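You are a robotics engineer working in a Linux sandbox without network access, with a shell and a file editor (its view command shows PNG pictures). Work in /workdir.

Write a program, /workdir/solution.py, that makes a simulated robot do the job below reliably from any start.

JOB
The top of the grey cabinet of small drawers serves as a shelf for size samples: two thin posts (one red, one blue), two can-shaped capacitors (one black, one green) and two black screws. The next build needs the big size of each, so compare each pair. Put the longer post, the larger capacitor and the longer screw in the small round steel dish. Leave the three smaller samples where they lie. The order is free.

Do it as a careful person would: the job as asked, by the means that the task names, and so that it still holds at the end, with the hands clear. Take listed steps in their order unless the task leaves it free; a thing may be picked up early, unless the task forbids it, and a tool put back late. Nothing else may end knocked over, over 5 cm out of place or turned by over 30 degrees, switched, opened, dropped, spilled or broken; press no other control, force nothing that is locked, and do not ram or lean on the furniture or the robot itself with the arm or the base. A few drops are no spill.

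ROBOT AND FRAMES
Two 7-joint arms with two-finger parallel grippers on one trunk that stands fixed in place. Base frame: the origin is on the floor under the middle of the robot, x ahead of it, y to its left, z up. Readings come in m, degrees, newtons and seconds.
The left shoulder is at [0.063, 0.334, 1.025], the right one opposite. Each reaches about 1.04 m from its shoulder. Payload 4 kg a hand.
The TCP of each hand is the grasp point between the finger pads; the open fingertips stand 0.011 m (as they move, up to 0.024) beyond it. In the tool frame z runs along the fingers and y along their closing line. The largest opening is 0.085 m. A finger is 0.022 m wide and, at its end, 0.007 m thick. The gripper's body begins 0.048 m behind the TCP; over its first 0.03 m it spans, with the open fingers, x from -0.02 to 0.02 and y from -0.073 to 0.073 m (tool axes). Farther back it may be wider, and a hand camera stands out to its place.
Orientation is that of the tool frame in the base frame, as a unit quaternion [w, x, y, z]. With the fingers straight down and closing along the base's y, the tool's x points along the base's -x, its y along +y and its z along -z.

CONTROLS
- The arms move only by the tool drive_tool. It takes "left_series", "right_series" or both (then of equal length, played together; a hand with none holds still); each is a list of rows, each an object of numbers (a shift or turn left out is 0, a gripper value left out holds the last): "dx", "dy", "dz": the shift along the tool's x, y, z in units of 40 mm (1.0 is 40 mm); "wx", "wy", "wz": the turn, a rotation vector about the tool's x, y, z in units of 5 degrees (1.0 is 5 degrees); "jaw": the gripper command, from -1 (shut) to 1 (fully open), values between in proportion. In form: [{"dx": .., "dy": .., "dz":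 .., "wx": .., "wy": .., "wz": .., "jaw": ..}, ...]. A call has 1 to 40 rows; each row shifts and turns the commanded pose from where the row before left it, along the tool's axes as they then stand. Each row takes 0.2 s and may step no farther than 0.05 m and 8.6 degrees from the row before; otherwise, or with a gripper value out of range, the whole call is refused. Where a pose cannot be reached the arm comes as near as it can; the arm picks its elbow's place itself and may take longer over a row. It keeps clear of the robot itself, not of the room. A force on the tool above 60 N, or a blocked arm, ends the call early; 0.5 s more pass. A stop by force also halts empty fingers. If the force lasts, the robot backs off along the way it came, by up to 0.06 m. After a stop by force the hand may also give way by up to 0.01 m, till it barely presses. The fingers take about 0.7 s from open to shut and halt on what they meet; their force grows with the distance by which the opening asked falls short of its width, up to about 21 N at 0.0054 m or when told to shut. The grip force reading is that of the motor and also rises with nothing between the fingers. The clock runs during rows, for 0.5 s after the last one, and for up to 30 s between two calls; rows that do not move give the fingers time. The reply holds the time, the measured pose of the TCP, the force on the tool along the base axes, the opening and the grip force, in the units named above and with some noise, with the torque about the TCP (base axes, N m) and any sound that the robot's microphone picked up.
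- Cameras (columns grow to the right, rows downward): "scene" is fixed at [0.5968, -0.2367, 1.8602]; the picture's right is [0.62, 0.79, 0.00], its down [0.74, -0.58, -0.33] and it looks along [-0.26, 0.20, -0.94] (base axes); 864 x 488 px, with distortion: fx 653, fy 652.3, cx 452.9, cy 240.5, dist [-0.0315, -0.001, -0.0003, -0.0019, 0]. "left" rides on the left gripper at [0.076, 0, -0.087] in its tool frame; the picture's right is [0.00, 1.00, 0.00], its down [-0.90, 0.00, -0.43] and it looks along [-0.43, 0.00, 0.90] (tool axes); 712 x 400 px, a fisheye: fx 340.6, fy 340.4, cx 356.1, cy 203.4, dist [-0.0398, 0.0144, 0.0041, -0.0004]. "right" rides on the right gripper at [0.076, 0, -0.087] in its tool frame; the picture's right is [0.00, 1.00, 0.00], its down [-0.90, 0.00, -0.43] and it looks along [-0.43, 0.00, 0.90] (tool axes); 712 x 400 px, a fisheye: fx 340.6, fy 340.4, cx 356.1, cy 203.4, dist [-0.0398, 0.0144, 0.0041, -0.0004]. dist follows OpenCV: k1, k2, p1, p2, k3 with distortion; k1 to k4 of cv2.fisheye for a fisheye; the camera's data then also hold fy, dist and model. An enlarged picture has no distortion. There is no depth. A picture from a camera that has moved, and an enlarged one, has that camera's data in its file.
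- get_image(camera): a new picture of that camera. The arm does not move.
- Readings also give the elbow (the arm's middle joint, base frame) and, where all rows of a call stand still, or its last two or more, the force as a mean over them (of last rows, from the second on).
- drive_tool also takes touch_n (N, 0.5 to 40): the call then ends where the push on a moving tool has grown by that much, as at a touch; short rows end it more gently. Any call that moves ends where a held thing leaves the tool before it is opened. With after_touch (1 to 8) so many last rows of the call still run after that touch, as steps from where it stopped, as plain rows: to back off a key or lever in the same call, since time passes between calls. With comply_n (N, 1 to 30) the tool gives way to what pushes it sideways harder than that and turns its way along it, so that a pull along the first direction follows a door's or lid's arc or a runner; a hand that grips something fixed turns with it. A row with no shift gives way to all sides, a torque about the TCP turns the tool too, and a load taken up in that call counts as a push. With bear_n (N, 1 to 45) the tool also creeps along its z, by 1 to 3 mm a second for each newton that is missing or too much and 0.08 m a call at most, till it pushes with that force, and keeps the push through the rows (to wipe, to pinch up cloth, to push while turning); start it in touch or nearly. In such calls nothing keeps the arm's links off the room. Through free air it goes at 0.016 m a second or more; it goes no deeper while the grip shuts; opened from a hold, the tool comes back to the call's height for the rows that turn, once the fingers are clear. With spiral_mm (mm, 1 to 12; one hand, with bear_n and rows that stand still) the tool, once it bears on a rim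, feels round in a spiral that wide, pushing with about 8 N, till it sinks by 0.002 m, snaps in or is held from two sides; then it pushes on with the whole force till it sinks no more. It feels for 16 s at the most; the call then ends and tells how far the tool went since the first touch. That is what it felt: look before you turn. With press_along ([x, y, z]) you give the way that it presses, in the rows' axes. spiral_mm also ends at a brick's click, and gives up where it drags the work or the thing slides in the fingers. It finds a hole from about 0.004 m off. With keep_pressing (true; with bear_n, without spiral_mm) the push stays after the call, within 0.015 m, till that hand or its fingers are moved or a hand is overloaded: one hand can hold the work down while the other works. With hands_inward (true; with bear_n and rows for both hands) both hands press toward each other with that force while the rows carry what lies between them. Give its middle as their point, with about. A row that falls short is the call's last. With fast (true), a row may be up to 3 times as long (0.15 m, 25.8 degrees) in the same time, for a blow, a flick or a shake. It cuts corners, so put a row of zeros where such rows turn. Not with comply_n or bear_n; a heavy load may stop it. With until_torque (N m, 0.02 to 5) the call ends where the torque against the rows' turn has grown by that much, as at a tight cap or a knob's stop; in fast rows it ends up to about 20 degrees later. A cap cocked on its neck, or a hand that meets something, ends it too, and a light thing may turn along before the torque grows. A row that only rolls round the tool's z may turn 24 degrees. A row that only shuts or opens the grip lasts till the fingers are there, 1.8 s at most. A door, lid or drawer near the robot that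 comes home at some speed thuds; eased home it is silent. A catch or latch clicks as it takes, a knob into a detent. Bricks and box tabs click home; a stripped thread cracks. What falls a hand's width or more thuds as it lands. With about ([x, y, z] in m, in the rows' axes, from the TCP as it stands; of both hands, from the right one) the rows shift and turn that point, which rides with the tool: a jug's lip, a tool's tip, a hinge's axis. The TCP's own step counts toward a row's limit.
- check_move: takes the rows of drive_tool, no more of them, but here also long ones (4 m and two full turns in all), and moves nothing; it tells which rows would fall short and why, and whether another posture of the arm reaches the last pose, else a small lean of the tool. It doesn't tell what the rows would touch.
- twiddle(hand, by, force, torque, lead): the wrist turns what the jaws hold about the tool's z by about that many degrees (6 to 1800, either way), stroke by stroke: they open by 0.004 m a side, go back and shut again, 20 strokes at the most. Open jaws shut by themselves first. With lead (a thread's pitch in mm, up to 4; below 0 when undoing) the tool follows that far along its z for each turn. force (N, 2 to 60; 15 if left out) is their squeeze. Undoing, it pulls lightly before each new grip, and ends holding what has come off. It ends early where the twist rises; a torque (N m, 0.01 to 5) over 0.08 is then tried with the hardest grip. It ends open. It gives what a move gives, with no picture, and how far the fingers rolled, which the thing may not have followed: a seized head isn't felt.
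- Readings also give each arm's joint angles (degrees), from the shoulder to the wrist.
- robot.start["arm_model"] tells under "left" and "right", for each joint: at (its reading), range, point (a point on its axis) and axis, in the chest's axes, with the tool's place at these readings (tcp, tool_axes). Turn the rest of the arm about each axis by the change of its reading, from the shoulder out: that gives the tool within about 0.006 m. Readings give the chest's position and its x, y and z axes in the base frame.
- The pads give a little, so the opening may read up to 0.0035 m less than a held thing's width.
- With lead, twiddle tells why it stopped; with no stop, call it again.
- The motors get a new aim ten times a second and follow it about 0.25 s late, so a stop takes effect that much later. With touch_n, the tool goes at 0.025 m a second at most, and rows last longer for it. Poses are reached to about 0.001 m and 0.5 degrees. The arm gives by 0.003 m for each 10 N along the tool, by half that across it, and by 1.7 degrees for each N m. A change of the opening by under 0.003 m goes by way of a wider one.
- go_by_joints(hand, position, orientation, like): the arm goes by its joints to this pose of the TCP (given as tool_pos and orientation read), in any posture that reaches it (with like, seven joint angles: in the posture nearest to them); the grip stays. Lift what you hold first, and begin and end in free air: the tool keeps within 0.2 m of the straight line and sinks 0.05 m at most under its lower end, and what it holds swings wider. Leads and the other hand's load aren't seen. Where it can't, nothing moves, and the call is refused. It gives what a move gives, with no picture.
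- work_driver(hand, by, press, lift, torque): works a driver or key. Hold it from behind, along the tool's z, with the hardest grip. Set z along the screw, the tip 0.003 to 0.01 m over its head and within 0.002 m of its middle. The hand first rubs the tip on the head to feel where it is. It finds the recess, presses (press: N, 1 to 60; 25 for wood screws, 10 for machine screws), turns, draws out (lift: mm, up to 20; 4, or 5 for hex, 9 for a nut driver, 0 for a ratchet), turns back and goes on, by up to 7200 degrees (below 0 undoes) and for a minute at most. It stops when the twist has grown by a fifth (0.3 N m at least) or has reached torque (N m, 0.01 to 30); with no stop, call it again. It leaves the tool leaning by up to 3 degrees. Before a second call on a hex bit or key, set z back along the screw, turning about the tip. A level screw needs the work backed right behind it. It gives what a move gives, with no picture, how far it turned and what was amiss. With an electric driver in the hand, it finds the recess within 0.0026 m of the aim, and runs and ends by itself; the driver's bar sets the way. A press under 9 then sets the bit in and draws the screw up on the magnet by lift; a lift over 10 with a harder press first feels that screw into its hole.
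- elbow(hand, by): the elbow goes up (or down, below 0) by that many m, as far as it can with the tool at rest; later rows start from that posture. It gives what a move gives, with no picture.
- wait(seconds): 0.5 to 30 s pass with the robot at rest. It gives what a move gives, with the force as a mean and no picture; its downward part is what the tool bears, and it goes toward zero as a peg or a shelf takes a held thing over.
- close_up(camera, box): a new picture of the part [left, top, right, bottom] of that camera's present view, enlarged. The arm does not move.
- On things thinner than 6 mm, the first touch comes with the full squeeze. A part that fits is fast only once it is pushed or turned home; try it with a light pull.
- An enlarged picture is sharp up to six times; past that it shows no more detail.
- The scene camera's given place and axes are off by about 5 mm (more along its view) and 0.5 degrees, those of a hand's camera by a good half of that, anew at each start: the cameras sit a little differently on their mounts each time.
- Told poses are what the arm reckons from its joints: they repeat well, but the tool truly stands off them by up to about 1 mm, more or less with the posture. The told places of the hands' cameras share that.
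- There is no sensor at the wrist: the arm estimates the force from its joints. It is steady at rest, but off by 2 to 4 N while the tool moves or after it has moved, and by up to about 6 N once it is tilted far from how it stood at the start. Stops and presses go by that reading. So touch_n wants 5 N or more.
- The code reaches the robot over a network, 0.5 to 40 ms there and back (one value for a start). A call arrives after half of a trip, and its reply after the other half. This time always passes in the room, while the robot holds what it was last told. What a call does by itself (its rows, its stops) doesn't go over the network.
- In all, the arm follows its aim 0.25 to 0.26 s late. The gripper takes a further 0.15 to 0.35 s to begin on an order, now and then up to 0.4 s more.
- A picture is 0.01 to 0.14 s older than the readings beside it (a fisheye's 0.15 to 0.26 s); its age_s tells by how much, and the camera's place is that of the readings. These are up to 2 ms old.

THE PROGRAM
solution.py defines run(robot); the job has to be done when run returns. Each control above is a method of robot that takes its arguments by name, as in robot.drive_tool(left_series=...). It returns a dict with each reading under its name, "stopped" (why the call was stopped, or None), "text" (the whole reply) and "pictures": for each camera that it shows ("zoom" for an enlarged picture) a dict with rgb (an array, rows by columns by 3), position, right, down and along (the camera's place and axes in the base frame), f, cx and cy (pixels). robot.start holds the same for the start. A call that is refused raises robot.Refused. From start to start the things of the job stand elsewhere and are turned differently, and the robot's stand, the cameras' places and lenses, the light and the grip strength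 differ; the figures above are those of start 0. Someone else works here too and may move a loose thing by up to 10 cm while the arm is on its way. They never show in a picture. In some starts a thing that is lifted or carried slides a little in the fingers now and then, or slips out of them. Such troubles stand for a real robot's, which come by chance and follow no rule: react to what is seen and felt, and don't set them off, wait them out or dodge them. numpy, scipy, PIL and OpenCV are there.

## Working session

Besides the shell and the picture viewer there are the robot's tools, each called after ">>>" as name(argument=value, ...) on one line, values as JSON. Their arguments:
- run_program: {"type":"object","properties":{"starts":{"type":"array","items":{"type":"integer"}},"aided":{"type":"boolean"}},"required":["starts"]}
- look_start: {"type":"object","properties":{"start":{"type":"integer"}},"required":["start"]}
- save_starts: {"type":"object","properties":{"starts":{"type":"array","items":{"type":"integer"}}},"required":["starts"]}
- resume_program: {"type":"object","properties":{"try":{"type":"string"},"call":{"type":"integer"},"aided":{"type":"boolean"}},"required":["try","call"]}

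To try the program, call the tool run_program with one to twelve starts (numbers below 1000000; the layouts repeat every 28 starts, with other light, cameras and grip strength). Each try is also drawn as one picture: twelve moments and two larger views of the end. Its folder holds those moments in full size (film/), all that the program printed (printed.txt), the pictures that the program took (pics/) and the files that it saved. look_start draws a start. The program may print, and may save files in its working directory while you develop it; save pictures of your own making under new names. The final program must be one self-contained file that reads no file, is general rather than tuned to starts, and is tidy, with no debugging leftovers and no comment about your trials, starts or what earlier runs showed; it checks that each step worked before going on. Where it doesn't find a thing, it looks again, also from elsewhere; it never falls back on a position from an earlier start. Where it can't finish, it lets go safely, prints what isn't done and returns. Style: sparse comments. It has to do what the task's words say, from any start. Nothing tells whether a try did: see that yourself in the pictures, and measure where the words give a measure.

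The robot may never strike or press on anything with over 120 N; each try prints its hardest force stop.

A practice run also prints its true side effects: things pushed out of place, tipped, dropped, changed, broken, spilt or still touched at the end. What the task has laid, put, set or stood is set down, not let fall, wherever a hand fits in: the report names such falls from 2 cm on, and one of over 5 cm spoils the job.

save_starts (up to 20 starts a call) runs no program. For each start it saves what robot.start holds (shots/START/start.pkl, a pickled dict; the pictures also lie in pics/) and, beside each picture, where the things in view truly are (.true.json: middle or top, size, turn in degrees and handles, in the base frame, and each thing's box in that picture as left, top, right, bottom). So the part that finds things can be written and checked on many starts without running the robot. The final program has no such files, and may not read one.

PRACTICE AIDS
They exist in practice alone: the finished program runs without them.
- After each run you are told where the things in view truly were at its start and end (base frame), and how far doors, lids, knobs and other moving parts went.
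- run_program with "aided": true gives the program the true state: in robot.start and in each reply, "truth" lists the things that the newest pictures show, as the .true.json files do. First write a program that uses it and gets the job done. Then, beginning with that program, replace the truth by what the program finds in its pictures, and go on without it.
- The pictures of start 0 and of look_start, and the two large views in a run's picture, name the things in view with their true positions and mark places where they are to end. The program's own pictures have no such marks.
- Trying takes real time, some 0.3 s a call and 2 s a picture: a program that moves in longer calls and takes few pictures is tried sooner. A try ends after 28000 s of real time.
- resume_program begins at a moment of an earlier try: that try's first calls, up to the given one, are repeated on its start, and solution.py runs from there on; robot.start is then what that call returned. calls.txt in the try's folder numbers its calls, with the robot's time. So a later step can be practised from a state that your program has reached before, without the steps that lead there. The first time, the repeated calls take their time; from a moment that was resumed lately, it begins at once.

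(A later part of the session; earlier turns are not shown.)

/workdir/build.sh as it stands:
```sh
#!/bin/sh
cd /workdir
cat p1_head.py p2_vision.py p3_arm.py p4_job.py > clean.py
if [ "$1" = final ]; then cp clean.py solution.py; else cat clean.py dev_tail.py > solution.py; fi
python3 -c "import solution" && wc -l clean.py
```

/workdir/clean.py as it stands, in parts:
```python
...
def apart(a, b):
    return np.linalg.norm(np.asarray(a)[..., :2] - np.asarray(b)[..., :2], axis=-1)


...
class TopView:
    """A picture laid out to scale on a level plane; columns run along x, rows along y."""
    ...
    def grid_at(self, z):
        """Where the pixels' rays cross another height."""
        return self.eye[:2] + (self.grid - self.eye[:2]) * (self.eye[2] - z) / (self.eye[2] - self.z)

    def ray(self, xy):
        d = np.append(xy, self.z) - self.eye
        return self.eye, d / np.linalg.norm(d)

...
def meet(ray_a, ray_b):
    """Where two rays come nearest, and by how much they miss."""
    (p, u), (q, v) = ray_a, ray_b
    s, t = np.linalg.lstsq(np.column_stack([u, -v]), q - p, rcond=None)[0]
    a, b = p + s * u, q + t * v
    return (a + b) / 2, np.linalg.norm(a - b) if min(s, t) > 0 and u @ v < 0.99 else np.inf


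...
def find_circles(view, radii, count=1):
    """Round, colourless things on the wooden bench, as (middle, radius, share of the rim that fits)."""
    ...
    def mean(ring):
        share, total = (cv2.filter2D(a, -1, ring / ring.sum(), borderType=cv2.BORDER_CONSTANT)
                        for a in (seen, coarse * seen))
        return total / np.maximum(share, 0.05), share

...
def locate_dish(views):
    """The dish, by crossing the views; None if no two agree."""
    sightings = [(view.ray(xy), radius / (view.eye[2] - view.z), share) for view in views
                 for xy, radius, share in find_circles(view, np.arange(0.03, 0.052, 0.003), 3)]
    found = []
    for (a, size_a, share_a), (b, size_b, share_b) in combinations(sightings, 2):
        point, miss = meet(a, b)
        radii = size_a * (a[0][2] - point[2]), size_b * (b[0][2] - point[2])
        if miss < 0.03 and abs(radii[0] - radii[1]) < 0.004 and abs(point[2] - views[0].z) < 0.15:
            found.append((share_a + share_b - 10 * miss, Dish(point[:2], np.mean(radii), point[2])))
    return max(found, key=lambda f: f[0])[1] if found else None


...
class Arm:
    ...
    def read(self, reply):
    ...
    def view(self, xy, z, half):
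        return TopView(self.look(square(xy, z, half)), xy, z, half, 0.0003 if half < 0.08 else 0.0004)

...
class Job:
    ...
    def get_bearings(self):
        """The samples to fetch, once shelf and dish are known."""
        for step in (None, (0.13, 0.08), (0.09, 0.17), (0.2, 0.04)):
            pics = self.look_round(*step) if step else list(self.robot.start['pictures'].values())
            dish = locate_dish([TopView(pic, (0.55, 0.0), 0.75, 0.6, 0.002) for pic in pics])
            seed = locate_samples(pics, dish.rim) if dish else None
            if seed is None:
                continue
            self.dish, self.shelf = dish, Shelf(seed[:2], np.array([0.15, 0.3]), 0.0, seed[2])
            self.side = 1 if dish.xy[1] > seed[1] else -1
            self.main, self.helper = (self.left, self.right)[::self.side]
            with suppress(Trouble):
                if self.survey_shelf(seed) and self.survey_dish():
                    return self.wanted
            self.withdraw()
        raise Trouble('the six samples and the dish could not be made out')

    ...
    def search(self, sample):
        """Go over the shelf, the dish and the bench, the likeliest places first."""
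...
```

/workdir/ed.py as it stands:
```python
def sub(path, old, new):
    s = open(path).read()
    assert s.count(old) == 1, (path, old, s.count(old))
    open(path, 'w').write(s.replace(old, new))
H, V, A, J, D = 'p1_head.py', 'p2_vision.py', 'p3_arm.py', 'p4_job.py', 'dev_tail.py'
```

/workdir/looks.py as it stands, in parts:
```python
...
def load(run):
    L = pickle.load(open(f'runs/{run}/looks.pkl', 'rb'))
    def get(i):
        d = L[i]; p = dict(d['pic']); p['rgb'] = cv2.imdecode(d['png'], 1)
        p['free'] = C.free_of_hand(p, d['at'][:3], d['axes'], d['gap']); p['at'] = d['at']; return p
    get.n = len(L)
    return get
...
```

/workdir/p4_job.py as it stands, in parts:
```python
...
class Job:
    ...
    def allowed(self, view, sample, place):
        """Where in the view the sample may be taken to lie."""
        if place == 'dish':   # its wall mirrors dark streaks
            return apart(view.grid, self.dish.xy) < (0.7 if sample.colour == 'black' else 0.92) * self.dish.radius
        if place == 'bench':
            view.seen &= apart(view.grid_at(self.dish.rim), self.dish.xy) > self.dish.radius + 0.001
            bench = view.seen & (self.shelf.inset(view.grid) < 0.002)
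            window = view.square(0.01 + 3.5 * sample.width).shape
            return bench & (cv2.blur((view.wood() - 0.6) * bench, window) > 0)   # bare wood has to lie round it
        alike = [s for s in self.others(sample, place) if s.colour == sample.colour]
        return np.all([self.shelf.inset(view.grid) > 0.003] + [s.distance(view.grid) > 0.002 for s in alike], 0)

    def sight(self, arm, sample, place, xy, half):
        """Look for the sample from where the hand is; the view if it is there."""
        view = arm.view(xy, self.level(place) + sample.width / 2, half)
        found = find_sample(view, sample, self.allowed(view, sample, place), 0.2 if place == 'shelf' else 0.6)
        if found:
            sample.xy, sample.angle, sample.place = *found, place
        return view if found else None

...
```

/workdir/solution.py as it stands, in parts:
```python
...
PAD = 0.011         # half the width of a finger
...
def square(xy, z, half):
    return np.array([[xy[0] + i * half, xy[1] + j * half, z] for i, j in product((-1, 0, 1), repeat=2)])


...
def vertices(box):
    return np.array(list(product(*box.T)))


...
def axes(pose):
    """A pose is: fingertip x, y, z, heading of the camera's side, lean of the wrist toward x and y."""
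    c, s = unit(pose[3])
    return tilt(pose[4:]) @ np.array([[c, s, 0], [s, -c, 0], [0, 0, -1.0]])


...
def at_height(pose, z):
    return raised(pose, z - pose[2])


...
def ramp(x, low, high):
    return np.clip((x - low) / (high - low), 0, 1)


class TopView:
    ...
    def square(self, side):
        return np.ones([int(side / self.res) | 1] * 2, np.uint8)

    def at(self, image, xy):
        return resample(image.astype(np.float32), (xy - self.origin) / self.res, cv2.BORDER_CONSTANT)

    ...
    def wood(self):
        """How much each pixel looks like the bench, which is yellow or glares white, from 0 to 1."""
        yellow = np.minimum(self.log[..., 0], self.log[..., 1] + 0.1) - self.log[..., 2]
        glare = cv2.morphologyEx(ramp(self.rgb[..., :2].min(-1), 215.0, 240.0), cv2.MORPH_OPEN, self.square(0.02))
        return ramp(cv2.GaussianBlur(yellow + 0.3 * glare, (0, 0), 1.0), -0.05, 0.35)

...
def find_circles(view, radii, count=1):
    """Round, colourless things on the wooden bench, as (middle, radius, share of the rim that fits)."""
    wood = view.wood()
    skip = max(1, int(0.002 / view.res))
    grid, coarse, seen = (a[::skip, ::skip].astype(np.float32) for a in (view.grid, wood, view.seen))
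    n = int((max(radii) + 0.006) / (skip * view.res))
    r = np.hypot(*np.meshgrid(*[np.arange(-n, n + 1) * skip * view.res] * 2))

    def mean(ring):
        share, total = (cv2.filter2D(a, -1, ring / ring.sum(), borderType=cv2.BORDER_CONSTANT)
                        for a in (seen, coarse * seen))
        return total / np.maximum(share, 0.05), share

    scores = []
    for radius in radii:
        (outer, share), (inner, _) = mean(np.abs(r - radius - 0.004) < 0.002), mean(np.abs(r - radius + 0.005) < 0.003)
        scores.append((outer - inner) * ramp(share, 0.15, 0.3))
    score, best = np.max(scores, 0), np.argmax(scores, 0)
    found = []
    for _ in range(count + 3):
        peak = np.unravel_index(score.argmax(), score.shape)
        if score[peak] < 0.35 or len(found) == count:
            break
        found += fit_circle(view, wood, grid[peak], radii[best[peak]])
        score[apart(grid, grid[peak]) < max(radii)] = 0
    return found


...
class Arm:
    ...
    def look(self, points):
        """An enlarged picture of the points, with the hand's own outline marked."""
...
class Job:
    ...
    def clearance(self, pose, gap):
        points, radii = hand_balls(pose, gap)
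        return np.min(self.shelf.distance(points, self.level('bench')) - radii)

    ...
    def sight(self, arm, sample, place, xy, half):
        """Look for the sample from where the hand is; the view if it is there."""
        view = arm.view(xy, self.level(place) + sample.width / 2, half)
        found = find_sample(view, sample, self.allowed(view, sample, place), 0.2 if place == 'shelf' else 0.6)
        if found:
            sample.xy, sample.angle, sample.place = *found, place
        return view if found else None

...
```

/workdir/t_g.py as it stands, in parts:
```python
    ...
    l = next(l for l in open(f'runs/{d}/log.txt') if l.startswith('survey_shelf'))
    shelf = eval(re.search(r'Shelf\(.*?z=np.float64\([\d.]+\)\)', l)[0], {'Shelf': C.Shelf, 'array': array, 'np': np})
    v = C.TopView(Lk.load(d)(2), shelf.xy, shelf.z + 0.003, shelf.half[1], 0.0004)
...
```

View /workdir/v/m.png

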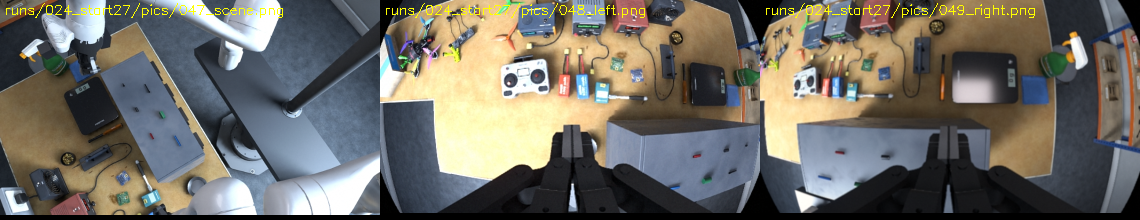

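```bash
cd /workdir; cat > t_k.py <<'EOF'
import clean as C, numpy as np, pickle, json, glob, re, os, looks as Lk
from itertools import combinations
from numpy import array
def pairs(views):
    S = [(v.ray(xy), r / (v.eye[2] - v.z), sh) for v in views for xy, r, sh in C.find_circles(v, np.arange(0.03, 0.052, 0.003), 3)]
    for (a, sa, ha), (b, sb, hb) in combinations(S, 2):
        p, miss = C.meet(a, b); radii = sa * (a[0][2] - p[2]), sb * (b[0][2] - p[2])
        if miss < 0.03 and abs(radii[0] - radii[1]) < 0.004 and abs(p[2] - views[0].z) < 0.15: yield p, ha, hb, miss, np.mean(radii)
T, F = [], []
for k in range(28):
    s = pickle.load(open(f'shots/{k}/start.pkl', 'rb'))
    t = json.load(open(glob.glob(f'shots/{k}/**/*scene*.true.json', recursive=True)[0]))
    d = [x['centre'] for f in glob.glob(f'shots/{k}/**/*.true.json', recursive=True) for x in json.load(open(f))['things'] if 'dish' in x['name']][0]
    P = list(pairs([C.TopView(p, (0.55, 0.0), 0.75, 0.6, 0.002) for p in s['pictures'].values()]))
    tr = [(round(a + b, 2), round(min(a, b), 2)) for p, a, b, m, r in P if C.apart(p, d) < 0.03]
    T.append((max(tr) if tr else None, k)); F += [(round(a + b, 2), round(min(a, b), 2), round(r, 3), k) for p, a, b, m, r in P if C.apart(p, d) >= 0.03]
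print('true', sorted([t for t in T if t[0]])[:5], [t for t in T if not t[0]]); print('false', sorted(F)[-6:])
out = []
for d in sorted(glob.glob('runs/0[12]*')):
    if not os.path.exists(d + '/looks.pkl'): continue
    idx, dish = [], None
    for l in open(d + '/log.txt'):
        if l.startswith('  look'): idx.append(int(l.split('#')[1]))
        if l.startswith('survey_shelf'): idx = []
        if l.startswith('survey_dish True'): dish = eval(re.search(r'Dish\(.*?rim=np.float64\([\d.]+\)\)', l)[0], {'Dish': C.Dish, 'array': array, 'np': np}); break
    if dish is None: continue
    g = Lk.load(d[5:]); P = list(pairs([C.TopView(g(i), dish.xy, dish.rim, 0.16, 0.0007) for i in idx[1:]]))
    out.append((max([(round(a + b, 2), round(min(a, b), 2)) for p, a, b, m, r in P if C.apart(p, dish.xy) < 0.02], default=(0, 0)), d[5:], len(idx) - 1, [round(a + b, 2) for p, a, b, m, r in P if C.apart(p, dish.xy) >= 0.02]))
print(sorted(out)[:6], [o for o in out if o[3]])
EOF
python3 t_k.py | sed 's/np.float64//g'; grep -c "J\[" runs/021*/log.txt | tr '\n' ' '
```

```text
true [(((1.44), (0.72)), 17), (((1.79), (0.87)), 15), (((1.83), (0.87)), 24), (((1.86), (0.92)), 18), (((1.88), (0.92)), 1)] []
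false [((1.02), (0.51), (0.029), 24), ((1.03), (0.51), (0.03), 0), ((1.12), (0.52), (0.027), 13), ((1.27), (0.53), (0.029), 27)]
[(((1.28), (0.64)), '019_start17', 2, []), (((1.28), (0.64)), '020_start17', 2, []), (((1.35), (0.68)), '021_start45', 2, []), (((1.6), (0.75)), '021_start43', 2, []), (((1.62), (0.78)), '017_start37', 2, []), (((1.62), (0.78)), '023_start12', 2, [])] [(((1.74), (0.84)), '015_start39', 2, [(1.19)]), (((1.7), (0.83)), '018_start10', 2, [(1.21)]), (((1.72), (0.85)), '019_start10', 2, [(1.32)]), (((1.71), (0.84)), '020_start10', 2, [(1.33)]), (((1.7), (0.83)), '021_start44', 2, [(1.09)])]
runs/021_start42/log.txt:0 runs/021_start43/log.txt:0 runs/021_start44/log.txt:4 runs/021_start45/log.txt:0 runs/021_start46/log.txt:0 runs/021_start47/log.txt:0 runs/021_start48/log.txt:0 runs/021_start49/log.txt:0 
```

```bash
cd /workdir; cat > e29.py <<'EOF'
from ed import *
sub(V, "for xy, radius, share in find_circles(view, np.arange(0.03, 0.052, 0.003), 3)]", "for xy, radius, share in find_circles(view, np.arange(0.03, 0.052, 0.003), 3) if share > 0.57]")
sub(J, "(0.09, 0.17), (0.2, 0.04))", "(0.09, 0.17), (0.06, 0.02))")
EOF
python3 e29.py; ./build.sh; grep -n "J\[" runs/021_start44/log.txt | sed 's/err \[[^]]*\]//; s/F \[[^]]*\]//' | cut -c1-130; awk 'length > 125 {print FILENAME": "FNR": "length}' p?_*.py; grep -n "#" clean.py | cut -c1-150; python3 - <<'EOF'
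import ast, re
src = open('/workdir/clean.py').read(); t = ast.parse(src)
names = [n.name for n in ast.walk(t) if isinstance(n, (ast.FunctionDef, ast.ClassDef))] + [a.asname or a.name for n in ast.walk(t) if isinstance(n, (ast.Import, ast.ImportFrom)) for a in n.names]
print('unused:', [n for n in names if len(re.findall(r'\b' + n + r'\b', src)) < 2 and not n.startswith('__')])
EOF
```

```text
1195 clean.py
2:  r t14.8 at [0.492, -0.121, 1.204, 0.23, -11.934, 0.091]  gap 0.0  J[70, 33, 94, 56, -39, 108, 2]  
5:  r t16.7 at [0.52, -0.101, 1.203, -0.346, -12.06, 0.036]  gap 0.0  J[63, 34, 86, 48, -41, 110, -3]  
7:  r t19.7 at [0.521, -0.201, 1.204, 0.115, -12.06, -0.012]  gap 0.0  J[60, 29, 88, 57, -36, 106, 10]  
9:  r t22.7 at [0.457, -0.302, 1.219, 0.115, -11.934, -0.012]  gap 0.0  J[72, 18, 100, 69, -23, 102, 19]  
p2_vision.py: 228: 127
p4_job.py: 251: 126
p4_job.py: 266: 132
p4_job.py: 268: 129
11:TIP = 0.0244        # shut fingertips beyond the TCP
13:PAD = 0.011         # half the width of a finger
14:FINGER = 0.007      # its thickness at the end
16:# Body, wrist and camera as balls (x, y, z, radius) in the tool's axes, from the shut fingertips.
19:# In the order of work: how far from the dish's middle each is laid, so that the fingers fit beside the others.
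27:# ---------------------------------------------------------------- geometry
192:# ---------------------------------------------------------------- vision
275:        light = light + np.maximum(self.log[..., 0] - self.log[..., 2], 0)   # shadows on wood stay yellow
525:# ---------------------------------------------------------------- arms
615:            if reply['stopped'] and 'left the tool' in reply['stopped'] and not held:   # late word of an earlier loss
662:# ---------------------------------------------------------------- the job
696:    # ---- getting about
742:    # ---- finding the shelf, the samples and the dish
843:    # ---- finding a sample again
847:        if place == 'dish':   # its wall mirrors dark streaks
853:            return bench & (cv2.blur((view.wood() - 0.6) * bench, window) > 0)   # bare wood has to lie round it
896:    # ---- picking up
912:            edge = np.percentile(view.grid[view.seen & (view.wood() > 0.5)] @ self.across, 2)   # the bench ends here
973:        if apart(view.eye, xy) > 0.7 * (view.eye[2] - view.z):   # a flat view tells only left from right
1001:        # The tips have to stay on the surface as they shut, or they ride over a thin thing.
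1018:    # ---- carrying and setting down
unused: []
```

```bash
cd /workdir; cat > e30.py <<'EOF'
from ed import *
sub(J, "            view.seen &= apart(view.grid_at(self.dish.rim), self.dish.xy) > self.dish.radius + 0.001\n", "")
sub(J, '''sample.width / 2, half)
        found = find_sample''', '''sample.width / 2, half)
        if place == 'bench':
            view.seen &= apart(view.grid_at(self.dish.rim), self.dish.xy) > self.dish.radius + 0.001
        found = find_sample''')
EOF
python3 e30.py; ./build.sh; awk 'length > 120 {print FILENAME":"FNR": "$0}' p?_*.py
```

```text
1196 clean.py
p2_vision.py:92:         return ramp(dark - contrast, 0, 0.2) * ramp(dark / np.maximum(deepest, 0.1), 0.45, 0.7) * ramp(-tint, -0.4, -0.1)
p2_vision.py:228:         runs = cv2.connectedComponents(cv2.morphologyEx(solid, cv2.MORPH_CLOSE, np.ones((1, int(bridge / 0.00025) | 1))))[1][0]
p3_arm.py:136:             pic = self.look(self.at[:3] + vertices(np.array([[0.0, -0.022, -0.025], [PAD, 0.022, 0.025]])) @ self.axes.T)
p4_job.py:46:         room = [self.clearance(p, max(arm.gap, gap or 0)) for p in np.linspace(at_height(arm.at, z), at_height(goal, z), 25)]
p4_job.py:215:         return self.sight(arm, sample, place, self.dish.xy if place == 'dish' else xy, 0.045 if place == 'dish' else 0.07)
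p4_job.py:252:             clutter = cv2.morphologyEx(((view.wood() < 0.3) & view.seen).astype(np.uint8), cv2.MORPH_OPEN, view.square(0.003))
p4_job.py:267:             kinds += [(skew, sample.width, 0.028, along, abs(skew) / 3) for skew in (-55, -35, 35, 55) for along in (-reach, reach)]
p4_job.py:269:         for (turn, width, margin, along, cost), flip, lean in product(kinds, (0, 180), (25, 35, 45, 55, 10, -10, -25, -35, -45)):
```

```bash
cd /workdir; cat > e31.py <<'EOF'
from ed import *
sub(V, "        return ramp(dark - contrast, 0, 0.2) * ramp(dark / np.maximum(deepest, 0.1), 0.45, 0.7) * ramp(-tint, -0.4, -0.1)",
       "        darkest = ramp(dark / np.maximum(deepest, 0.1), 0.45, 0.7)\n        return darkest * ramp(dark - contrast, 0, 0.2) * ramp(-tint, -0.4, -0.1)")
sub(V, "        runs = cv2.connectedComponents(cv2.morphologyEx(solid, cv2.MORPH_CLOSE, np.ones((1, int(bridge / 0.00025) | 1))))[1][0]",
       "        solid = cv2.morphologyEx(solid, cv2.MORPH_CLOSE, np.ones((1, int(bridge / 0.00025) | 1)))\n        runs = cv2.connectedComponents(solid)[1][0]")
sub(A, "            pic = self.look(self.at[:3] + vertices(np.array([[0.0, -0.022, -0.025], [PAD, 0.022, 0.025]])) @ self.axes.T)",
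       "            tips = vertices(np.array([[0.0, -0.022, -0.025], [PAD, 0.022, 0.025]]))\n            pic = self.look(self.at[:3] + tips @ self.axes.T)")
sub(J, "        room = [self.clearance(p, max(arm.gap, gap or 0)) for p in np.linspace(at_height(arm.at, z), at_height(goal, z), 25)]",
       "        line = np.linspace(at_height(arm.at, z), at_height(goal, z), 25)\n        room = [self.clearance(p, max(arm.gap, gap or 0)) for p in line]")
sub(J, "        return self.sight(arm, sample, place, self.dish.xy if place == 'dish' else xy, 0.045 if place == 'dish' else 0.07)",
       "        xy, half = (self.dish.xy, 0.045) if place == 'dish' else (xy, 0.07)\n        return self.sight(arm, sample, place, xy, half)")
sub(J, "            clutter = cv2.morphologyEx(((view.wood() < 0.3) & view.seen).astype(np.uint8), cv2.MORPH_OPEN, view.square(0.003))",
       "            wood = view.wood()\n            clutter = cv2.morphologyEx(((wood < 0.3) & view.seen).astype(np.uint8), cv2.MORPH_OPEN, view.square(0.003))")
sub(J, "view.seen & (view.wood() > 0.5)]", "view.seen & (wood > 0.5)]")
sub(J, "abs(skew) / 3) for skew in (-55, -35, 35, 55) for along in (-reach, reach)]", "abs(skew) / 3)\n                      for skew in (-55, -35, 35, 55) for along in (-reach, reach)]")
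sub(J, "        for (turn, width, margin, along, cost), flip, lean in product(kinds, (0, 180), (25, 35, 45, 55, 10, -10, -25, -35, -45)):",
       "        leans = 25, 35, 45, 55, 10, -10, -25, -35, -45\n        for (turn, width, margin, along, cost), flip, lean in product(kinds, (0, 180), leans):")
EOF
python3 e31.py; ./build.sh final; awk 'length > 120' solution.py | wc -l; grep -n "open(\|pickle\|truth\|import " solution.py; md5sum solution.py; cp solution.py final_a.py
```

```text
1204 clean.py
0
2:from contextlib import suppress
3:from dataclasses import dataclass
4:from functools import cached_property
5:from itertools import combinations, product
7:import cv2
8:import numpy as np
9:from scipy.spatial.transform import Rotation
52b7d4d12a483c9a2cc7bdc159f4b685  solution.py
```

>>> run_program(starts=[50,51,52,53,54,55])

```text
start 50: the program ran to its end; ended at 142 s after 85 calls; force stops 0; side effects: none; picture: runs/025_start50/film.png
truly, at the start (base frame, m): long standoff middle [0.441, 0.022, 1.053], turned -90.0 degrees; steel parts dish middle [0.394, 0.192, 0.759], turned -21.0 degrees; large capacitor middle [0.442, -0.071, 1.056], turned -90.0 degrees; long screw middle [0.441, -0.174, 1.053], turned -90.0 degrees; short screw middle [0.501, -0.223, 1.053], turned -90.0 degrees; small capacitor middle [0.501, -0.127, 1.054], turned -90.0 degrees; landing skid middle [0.41, 0.054, 0.984], turned -91.0 degrees; SKIDS drawer middle [0.464, 0.045, 0.999], slid to 0.0 (shut 0.0, open 0.125); plug cover middle [0.41, -0.24, 0.985], turned -100.0 degrees; FERRITES drawer middle [0.464, -0.149, 0.999], slid to 0.0 (shut 0.0, open 0.125); short standoff middle [0.501, -0.03, 1.053], turned -90.0 degrees; PLUG CAPS drawer middle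 [0.464, -0.246, 0.999], slid to 0.0 (shut 0.0, open 0.125); SPACERS drawer middle [0.464, -0.052, 0.999], slid to 0.0 (shut 0.0, open 0.125); CAPS 470 drawer middle [0.464, 0.045, 0.926], slid to 0.0 (shut 0.0, open 0.125); WASHERS drawer middle [0.464, -0.149, 0.926], slid to 0.0 (shut 0.0, open 0.125); GROMMETS drawer middle [0.464, -0.246, 0.926], slid to 0.0 (shut 0.0, open 0.125)
truly, at the end (base frame, m): long standoff middle [0.383, 0.19, 0.757], turned -91.0 degrees; steel parts dish middle [0.396, 0.192, 0.759], turned -22.0 degrees; large capacitor middle [0.397, 0.193, 0.76], turned -90.0 degrees; long screw middle [0.406, 0.193, 0.756], turned -99.0 degrees; PLUG CAPS drawer middle [0.464, -0.246, 0.999], slid to 0.0 (shut 0.0, open 0.125); short screw middle [0.501, -0.223, 1.053], turned -90.0 degrees; GROMMETS drawer middle [0.464, -0.246, 0.926], slid to 0.0 (shut 0.0, open 0.125); FERRITES drawer middle [0.464, -0.149, 0.999], slid to 0.0 (shut 0.0, open 0.125); small capacitor middle [0.501, -0.127, 1.054], turned -90.0 degrees; POSTS 35 drawer middle [0.464, -0.246, 0.853], slid to 0.0 (shut 0.0, open 0.125); WASHERS drawer middle [0.464, -0.149, 0.926], slid to 0.0 (shut 0.0, open 0.125)
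truly, parts that move: SKIDS drawer slides from 0 (shut) to 125 (open) mm: 0 at the start, 0 to 0 on the way, 0 at the end; FERRITES drawer slides from 0 (shut) to 125 (open) mm: 0 at the start, 0 to 0 on the way, 0 at the end; PLUG CAPS drawer slides from 0 (shut) to 125 (open) mm: 0 at the start, 0 to 0 on the way, 0 at the end; SPACERS drawer slides from 0 (shut) to 125 (open) mm: 0 at the start, 0 to 0 on the way, 0 at the end; CAPS 470 drawer slides from 0 (shut) to 125 (open) mm: 0 at the start, 0 to 0 on the way, 0 at the end; WASHERS drawer slides from 0 (shut) to 125 (open) mm: 0 at the start, 0 to 0 on the way, 0 at the end; GROMMETS drawer slides from 0 (shut) to 125 (open) mm: 0 at the start, 0 to 0 on the way, 0 at the end; CAPS 1000 drawer slides from 0 (shut) to 125 (open) mm: 0 at the start, 0 to 0 on the way, 0 at the end
post: blue 37 x 6 mm against red 21 x 5 mm
screw: black 33 x 3 mm against black 11 x 3 mm
capacitor: green 22 x 11 mm against black 19 x 7 mm
all three are in the dish

start 51: the program ran to its end; ended at 138 s after 85 calls; force stops 0; side effects: none; picture: runs/025_start51/film.png
truly, at the start (base frame, m): long standoff middle [0.491, -0.028, 1.053], turned -90.0 degrees; steel parts dish middle [0.549, 0.12, 0.759], turned -105.0 degrees; large capacitor middle [0.492, -0.121, 1.056], turned -90.0 degrees; long screw middle [0.491, -0.224, 1.053], turned -90.0 degrees; ferrite ring middle [0.46, -0.184, 0.983], turned -84.0 degrees; small capacitor middle [0.551, -0.177, 1.054], turned -90.0 degrees; SKIDS drawer middle [0.514, -0.005, 0.999], slid to 0.0 (shut 0.0, open 0.125); FERRITES drawer middle [0.514, -0.199, 0.999], slid to 0.0 (shut 0.0, open 0.125); plug cover middle [0.46, -0.29, 0.985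], turned -100.0 degrees; short screw middle [0.551, -0.273, 1.053], turned -90.0 degrees; short standoff middle [0.551, -0.08, 1.053], turned -90.0 degrees; SPACERS drawer middle [0.514, -0.102, 0.999], slid to 0.0 (shut 0.0, open 0.125); PLUG CAPS drawer middle [0.514, -0.296, 0.999], slid to 0.0 (shut 0.0, open 0.125); CAPS 470 drawer middle [0.514, -0.005, 0.926], slid to 0.0 (shut 0.0, open 0.125); WASHERS drawer middle [0.514, -0.199, 0.926], slid to 0.0 (shut 0.0, open 0.125); CAPS 1000 drawer middle [0.514, -0.102, 0.926], slid to 0.0 (shut 0.0, open 0.125)
truly, at the end (base frame, m): long standoff middle [0.538, 0.119, 0.757], turned -90.0 degrees; steel parts dish middle [0.549, 0.12, 0.759], turned -105.0 degrees; large capacitor middle [0.549, 0.119, 0.76], turned -91.0 degrees; long screw middle [0.562, 0.119, 0.757], turned -89.0 degrees; plug cover middle [0.46, -0.29, 0.985], turned -100.0 degrees; PLUG CAPS drawer middle [0.514, -0.296, 0.999], slid to 0.0 (shut 0.0, open 0.125); short screw middle [0.551, -0.273, 1.053], turned -90.0 degrees; GROMMETS drawer middle [0.514, -0.296, 0.926], slid to 0.0 (shut 0.0, open 0.125); ferrite ring middle [0.46, -0.184, 0.983], turned -84.0 degrees; FERRITES drawer middle [0.514, -0.199, 0.999], slid to 0.0 (shut 0.0, open 0.125); small capacitor middle [0.551, -0.177, 1.054], turned -90.0 degrees; POSTS 35 drawer middle [0.514, -0.296, 0.853], slid to 0.0 (shut 0.0, open 0.125); WASHERS drawer middle [0.514, -0.199, 0.926], slid to 0.0 (shut 0.0, open 0.125)
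truly, parts that move: SKIDS drawer slides from 0 (shut) to 125 (open) mm: 0 at the start, 0 to 0 on the way, 0 at the end; FERRITES drawer slides from 0 (shut) to 125 (open) mm: 0 at the start, 0 to 0 on the way, 0 at the end; SPACERS drawer slides from 0 (shut) to 125 (open) mm: 0 at the start, 0 to 0 on the way, 0 at the end; PLUG CAPS drawer slides from 0 (shut) to 125 (open) mm: 0 at the start, 0 to 0 on the way, 0 at the end; CAPS 470 drawer slides from 0 (shut) to 125 (open) mm: 0 at the start, 0 to 0 on the way, 0 at the end; WASHERS drawer slides from 0 (shut) to 125 (open) mm: 0 at the start, 0 to 0 on the way, 0 at the end; CAPS 1000 drawer slides from 0 (shut) to 125 (open) mm: 0 at the start, 0 to 0 on the way, 0 at the end; GROMMETS drawer slides from 0 (shut) to 125 (open) mm: 0 at the start, 0 to 0 on the way, 0 at the end
post: blue 37 x 6 mm against red 21 x 5 mm
screw: black 33 x 3 mm against black 12 x 3 mm
capacitor: green 22 x 11 mm against black 14 x 7 mm
all three are in the dish

start 52: the program ran to its end; ended at 472 s after 268 calls; force stops 0; side effects: long standoff on the floor; picture: runs/025_start52/film.png
truly, at the start (base frame, m): long standoff middle [0.441, -0.028, 1.053], turned -90.0 degrees; steel parts dish middle [0.469, 0.124, 0.759], turned 169.0 degrees; large capacitor middle [0.442, -0.121, 1.056], turned -90.0 degrees; long screw middle [0.441, -0.224, 1.053], turned -90.0 degrees; small capacitor middle [0.501, -0.177, 1.054], turned -90.0 degrees; landing skid middle [0.41, 0.004, 0.984], turned -91.0 degrees; short screw middle [0.501, -0.273, 1.053], turned -90.0 degrees; SKIDS drawer middle [0.464, -0.004, 0.999], slid to 0.0 (shut 0.0, open 0.125); FERRITES drawer middle [0.464, -0.198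, 0.999], slid to 0.0 (shut 0.0, open 0.125); short standoff middle [0.501, -0.08, 1.053], turned -90.0 degrees; PLUG CAPS drawer middle [0.464, -0.295, 0.999], slid to 0.0 (shut 0.0, open 0.125); SPACERS drawer middle [0.464, -0.101, 0.999], slid to 0.0 (shut 0.0, open 0.125); CAPS 470 drawer middle [0.464, -0.004, 0.926], slid to 0.0 (shut 0.0, open 0.125); WASHERS drawer middle [0.464, -0.198, 0.926], slid to 0.0 (shut 0.0, open 0.125); GROMMETS drawer middle [0.464, -0.295, 0.926], slid to 0.0 (shut 0.0, open 0.125); CAPS 1000 drawer middle [0.464, -0.101, 0.926], slid to 0.0 (shut 0.0, open 0.125)
truly, at the end (base frame, m): long standoff middle [0.33, -0.271, 0.003], turned -164.0 degrees; steel parts dish middle [0.47, 0.125, 0.759], turned 169.0 degrees; large capacitor middle [0.471, 0.122, 0.76], turned -90.0 degrees; long screw middle [0.482, 0.121, 0.757], turned -89.0 degrees; PLUG CAPS drawer middle [0.464, -0.296, 0.999], slid to 0.0 (shut 0.0, open 0.125); short screw middle [0.501, -0.273, 1.053], turned -90.0 degrees; GROMMETS drawer middle [0.464, -0.296, 0.926], slid to 0.0 (shut 0.0, open 0.125); FERRITES drawer middle [0.464, -0.199, 0.999], slid to 0.0 (shut 0.0, open 0.125); small capacitor middle [0.501, -0.177, 1.054], turned -90.0 degrees; POSTS 35 drawer middle [0.464, -0.296, 0.853], slid to 0.0 (shut 0.0, open 0.125); WASHERS drawer middle [0.464, -0.199, 0.926], slid to 0.0 (shut 0.0, open 0.125); SPACERS drawer middle [0.464, -0.102, 0.999], slid to 0.0 (shut 0.0, open 0.125); POSTS 20 drawer middle [0.464, -0.199, 0.853], slid to 0.0 (shut 0.0, open 0.125); small parts cabinet middle [0.47, -0.15, 0.9], turned -90.0 degrees; short standoff middle [0.501, -0.08, 1.053], turned -90.0 degrees; M3 x 16 drawer middle [0.464, -0.296, 0.78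], slid to 0.0 (shut 0.0, open 0.125)
truly, parts that move: SKIDS drawer slides from 0 (shut) to 125 (open) mm: 0 at the start, 0 to 0 on the way, 0 at the end; FERRITES drawer slides from 0 (shut) to 125 (open) mm: 0 at the start, 0 to 0 on the way, 0 at the end; PLUG CAPS drawer slides from 0 (shut) to 125 (open) mm: 0 at the start, 0 to 0 on the way, 0 at the end; SPACERS drawer slides from 0 (shut) to 125 (open) mm: 0 at the start, 0 to 0 on the way, 0 at the end; CAPS 470 drawer slides from 0 (shut) to 125 (open) mm: 0 at the start, 0 to 0 on the way, 0 at the end; WASHERS drawer slides from 0 (shut) to 125 (open) mm: 0 at the start, 0 to 0 on the way, 0 at the end; GROMMETS drawer slides from 0 (shut) to 125 (open) mm: 0 at the start, 0 to 0 on the way, 0 at the end; CAPS 1000 drawer slides from 0 (shut) to 125 (open) mm: 0 at the start, 0 to 0 on the way, 0 at the end
post: blue 38 x 6 mm against red 21 x 5 mm
screw: black 32 x 3 mm against black 12 x 3 mm
capacitor: green 22 x 11 mm against black 14 x 7 mm
the post is not to be seen
the post is not to be seen
the post is not to be seen
not done: no bigger post seen in the dish

start 53: the program ran to its end; ended at 142 s after 85 calls; force stops 0; side effects: none; picture: runs/025_start53/film.png
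truly, at the start (base frame, m): long standoff middle [0.491, -0.028, 1.053], turned -90.0 degrees; steel parts dish middle [0.423, 0.21, 0.759], turned -121.0 degrees; large capacitor middle [0.492, -0.121, 1.056], turned -90.0 degrees; long screw middle [0.491, -0.224, 1.053], turned -90.0 degrees; ferrite ring middle [0.46, -0.184, 0.983], turned -84.0 degrees; landing skid middle [0.46, 0.004, 0.984], turned -91.0 degrees; small capacitor middle [0.551, -0.177, 1.054], turned -90.0 degrees; SKIDS drawer middle [0.514, -0.005, 0.999], slid to 0.0 (shut 0.0, open 0.125); plug cover middle [0.46, -0.29, 0.985], turned -100.0 degrees; FERRITES drawer middle [0.514, -0.199, 0.999], slid to 0.0 (shut 0.0, open 0.125); short standoff middle [0.551, -0.08, 1.053], turned -90.0 degrees; SPACERS drawer middle [0.514, -0.102, 0.999], slid to 0.0 (shut 0.0, open 0.125); PLUG CAPS drawer middle [0.514, -0.296, 0.999], slid to 0.0 (shut 0.0, open 0.125); CAPS 470 drawer middle [0.514, -0.005, 0.926], slid to 0.0 (shut 0.0, open 0.125); WASHERS drawer middle [0.514, -0.199, 0.926], slid to 0.0 (shut 0.0, open 0.125); CAPS 1000 drawer middle [0.514, -0.102, 0.926], slid to 0.0 (shut 0.0, open 0.125)
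truly, at the end (base frame, m): long standoff middle [0.411, 0.211, 0.757], turned -91.0 degrees; steel parts dish middle [0.423, 0.21, 0.759], turned -121.0 degrees; large capacitor middle [0.423, 0.21, 0.76], turned -90.0 degrees; long screw middle [0.435, 0.209, 0.757], turned -90.0 degrees; plug cover middle [0.46, -0.29, 0.985], turned -100.0 degrees; PLUG CAPS drawer middle [0.514, -0.296, 0.999], slid to 0.0 (shut 0.0, open 0.125); short screw middle [0.551, -0.273, 1.053], turned -90.0 degrees; GROMMETS drawer middle [0.514, -0.296, 0.926], slid to 0.0 (shut 0.0, open 0.125); ferrite ring middle [0.46, -0.184, 0.983], turned -84.0 degrees; FERRITES drawer middle [0.514, -0.199, 0.999], slid to 0.0 (shut 0.0, open 0.125); small capacitor middle [0.551, -0.177, 1.054], turned -90.0 degrees; POSTS 35 drawer middle [0.514, -0.296, 0.853], slid to 0.0 (shut 0.0, open 0.125); WASHERS drawer middle [0.514, -0.199, 0.926], slid to 0.0 (shut 0.0, open 0.125)
truly, parts that move: SKIDS drawer slides from 0 (shut) to 125 (open) mm: 0 at the start, 0 to 0 on the way, 0 at the end; FERRITES drawer slides from 0 (shut) to 125 (open) mm: 0 at the start, 0 to 0 on the way, 0 at the end; SPACERS drawer slides from 0 (shut) to 125 (open) mm: 0 at the start, 0 to 0 on the way, 0 at the end; PLUG CAPS drawer slides from 0 (shut) to 125 (open) mm: 0 at the start, 0 to 0 on the way, 0 at the end; CAPS 470 drawer slides from 0 (shut) to 125 (open) mm: 0 at the start, 0 to 0 on the way, 0 at the end; WASHERS drawer slides from 0 (shut) to 125 (open) mm: 0 at the start, 0 to 0 on the way, 0 at the end; CAPS 1000 drawer slides from 0 (shut) to 125 (open) mm: 0 at the start, 0 to 0 on the way, 0 at the end; GROMMETS drawer slides from 0 (shut) to 125 (open) mm: 0 at the start, 0 to 0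 on the way, 0 at the end
post: blue 37 x 6 mm against red 21 x 5 mm
screw: black 32 x 3 mm against black 11 x 3 mm
capacitor: green 22 x 10 mm against black 15 x 7 mm
all three are in the dish

start 54: the program ran to its end; ended at 145 s after 85 calls; force stops 0; side effects: none; picture: runs/025_start54/film.png
truly, at the start (base frame, m): long standoff middle [0.541, -0.078, 1.053], turned -90.0 degrees; steel parts dish middle [0.496, 0.31, 0.759], turned 29.0 degrees; large capacitor middle [0.542, -0.171, 1.056], turned -90.0 degrees; long screw middle [0.541, -0.274, 1.053], turned -90.0 degrees; ferrite ring middle [0.51, -0.234, 0.983], turned -84.0 degrees; small capacitor middle [0.601, -0.227, 1.054], turned -90.0 degrees; SPACERS drawer middle [0.564, -0.152, 0.999], slid to 0.0 (shut 0.0, open 0.125); short standoff middle [0.601, -0.13, 1.053], turned -90.0 degrees; FERRITES drawer middle [0.564, -0.249, 0.999], slid to 0.0 (shut 0.0, open 0.125); plug cover middle [0.51, -0.34, 0.985], turned -100.0 degrees; short screw middle [0.601, -0.323, 1.053], turned -90.0 degrees; SKIDS drawer middle [0.564, -0.055, 0.999], slid to 0.0 (shut 0.0, open 0.125); PLUG CAPS drawer middle [0.564, -0.346, 0.999], slid to 0.0 (shut 0.0, open 0.125); CAPS 1000 drawer middle [0.564, -0.152, 0.926], slid to 0.0 (shut 0.0, open 0.125); WASHERS drawer middle [0.564, -0.249, 0.926], slid to 0.0 (shut 0.0, open 0.125); CAPS 470 drawer middle [0.564, -0.055, 0.926], slid to 0.0 (shut 0.0, open 0.125)
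truly, at the end (base frame, m): long standoff middle [0.484, 0.311, 0.757], turned -91.0 degrees; steel parts dish middle [0.496, 0.31, 0.759], turned 29.0 degrees; large capacitor middle [0.497, 0.311, 0.76], turned -91.0 degrees; long screw middle [0.508, 0.311, 0.757], turned -90.0 degrees; plug cover middle [0.51, -0.34, 0.985], turned -100.0 degrees; PLUG CAPS drawer middle [0.564, -0.346, 0.999], slid to 0.0 (shut 0.0, open 0.125); short screw middle [0.601, -0.323, 1.053], turned -90.0 degrees; ferrite ring middle [0.51, -0.234, 0.983], turned -84.0 degrees; GROMMETS drawer middle [0.564, -0.346, 0.926], slid to 0.0 (shut 0.0, open 0.125); FERRITES drawer middle [0.564, -0.249, 0.999], slid to 0.0 (shut 0.0, open 0.125); small capacitor middle [0.601, -0.227, 1.054], turned -90.0 degrees; WASHERS drawer middle [0.564, -0.249, 0.926], slid to 0.0 (shut 0.0, open 0.125); POSTS 35 drawer middle [0.564, -0.346, 0.853], slid to 0.0 (shut 0.0, open 0.125); SPACERS drawer middle [0.564, -0.152, 0.999], slid to 0.0 (shut 0.0, open 0.125)
truly, parts that move: SPACERS drawer slides from 0 (shut) to 125 (open) mm: 0 at the start, 0 to 0 on the way, 0 at the end; FERRITES drawer slides from 0 (shut) to 125 (open) mm: 0 at the start, 0 to 0 on the way, 0 at the end; SKIDS drawer slides from 0 (shut) to 125 (open) mm: 0 at the start, 0 to 0 on the way, 0 at the end; PLUG CAPS drawer slides from 0 (shut) to 125 (open) mm: 0 at the start, 0 to 0 on the way, 0 at the end; CAPS 1000 drawer slides from 0 (shut) to 125 (open) mm: 0 at the start, 0 to 0 on the way, 0 at the end; WASHERS drawer slides from 0 (shut) to 125 (open) mm: 0 at the start, 0 to 0 on the way, 0 at the end; CAPS 470 drawer slides from 0 (shut) to 125 (open) mm: 0 at the start, 0 to 0 on the way, 0 at the end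; GROMMETS drawer slides from 0 (shut) to 125 (open) mm: 0 at the start, 0 to 0 on the way, 0 at the end
post: blue 37 x 6 mm against red 21 x 5 mm
screw: black 32 x 3 mm against black 11 x 3 mm
capacitor: green 22 x 10 mm against black 14 x 7 mm
all three are in the dish

start 55: the program ran to its end; ended at 184 s after 109 calls; force stops 0; side effects: none; picture: runs/025_start55/film.png
truly, at the start (base frame, m): long standoff middle [0.441, -0.078, 1.053], turned -90.0 degrees; steel parts dish middle [0.462, 0.072, 0.759], turned 93.0 degrees; large capacitor middle [0.442, -0.171, 1.056], turned -90.0 degrees; long screw middle [0.441, -0.274, 1.053], turned -90.0 degrees; short screw middle [0.501, -0.323, 1.053], turned -90.0 degrees; small capacitor middle [0.501, -0.227, 1.054], turned -90.0 degrees; SKIDS drawer middle [0.464, -0.054, 0.999], slid to 0.0 (shut 0.0, open 0.125); FERRITES drawer middle [0.464, -0.248, 0.999], slid to 0.0 (shut 0.0, open 0.125); PLUG CAPS drawer middle [0.464, -0.345, 0.999], slid to 0.0 (shut 0.0, open 0.125); short standoff middle [0.501, -0.13, 1.053], turned -90.0 degrees; SPACERS drawer middle [0.464, -0.151, 0.999], slid to 0.0 (shut 0.0, open 0.125); CAPS 470 drawer middle [0.464, -0.054, 0.926], slid to 0.0 (shut 0.0, open 0.125); WASHERS drawer middle [0.464, -0.248, 0.926], slid to 0.0 (shut 0.0, open 0.125); GROMMETS drawer middle [0.464, -0.345, 0.926], slid to 0.0 (shut 0.0, open 0.125); CAPS 1000 drawer middle [0.464, -0.151, 0.926], slid to 0.0 (shut 0.0, open 0.125); small parts cabinet middle [0.47, -0.2, 0.9], turned -90.0 degrees
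truly, at the end (base frame, m): long standoff middle [0.451, 0.07, 0.757], turned -89.0 degrees; steel parts dish middle [0.462, 0.072, 0.759], turned 93.0 degrees; large capacitor middle [0.463, 0.07, 0.76], turned -89.0 degrees; long screw middle [0.476, 0.071, 0.757], turned -88.0 degrees; PLUG CAPS drawer middle [0.464, -0.346, 0.999], slid to 0.0 (shut 0.0, open 0.125); short screw middle [0.501, -0.323, 1.053], turned -90.0 degrees; GROMMETS drawer middle [0.464, -0.346, 0.926], slid to 0.0 (shut 0.0, open 0.125); FERRITES drawer middle [0.464, -0.249, 0.999], slid to 0.0 (shut 0.0, open 0.125); small capacitor middle [0.501, -0.227, 1.054], turned -90.0 degrees; WASHERS drawer middle [0.464, -0.249, 0.926], slid to 0.0 (shut 0.0, open 0.125); POSTS 35 drawer middle [0.464, -0.346, 0.853], slid to 0.0 (shut 0.0, open 0.125); SPACERS drawer middle [0.464, -0.152, 0.999], slid to 0.0 (shut 0.0, open 0.125); short standoff middle [0.501, -0.13, 1.053], turned -90.0 degrees; small parts cabinet middle [0.47, -0.2, 0.9], turned -90.0 degrees; POSTS 20 drawer middle [0.464, -0.249, 0.853], slid to 0.0 (shut 0.0, open 0.125); CAPS 1000 drawer middle [0.464, -0.152, 0.926], slid to 0.0 (shut 0.0, open 0.125)
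truly, parts that move: SKIDS drawer slides from 0 (shut) to 125 (open) mm: 0 at the start, 0 to 0 on the way, 0 at the end; FERRITES drawer slides from 0 (shut) to 125 (open) mm: 0 at the start, 0 to 0 on the way, 0 at the end; PLUG CAPS drawer slides from 0 (shut) to 125 (open) mm: 0 at the start, 0 to 0 on the way, 0 at the end; SPACERS drawer slides from 0 (shut) to 125 (open) mm: 0 at the start, 0 to 0 on the way, 0 at the end; CAPS 470 drawer slides from 0 (shut) to 125 (open) mm: 0 at the start, 0 to 0 on the way, 0 at the end; WASHERS drawer slides from 0 (shut) to 125 (open) mm: 0 at the start, 0 to 0 on the way, 0 at the end; GROMMETS drawer slides from 0 (shut) to 125 (open) mm: 0 at the start, 0 to 0 on the way, 0 at the end; CAPS 1000 drawer slides from 0 (shut) to 125 (open) mm: 0 at the start, 0 to 0 on the way, 0 at the end
post: blue 37 x 6 mm against red 21 x 5 mm
screw: black 32 x 3 mm against black 11 x 3 mm
capacitor: green 22 x 11 mm against black 14 x 7 mm
all three are in the dish
```

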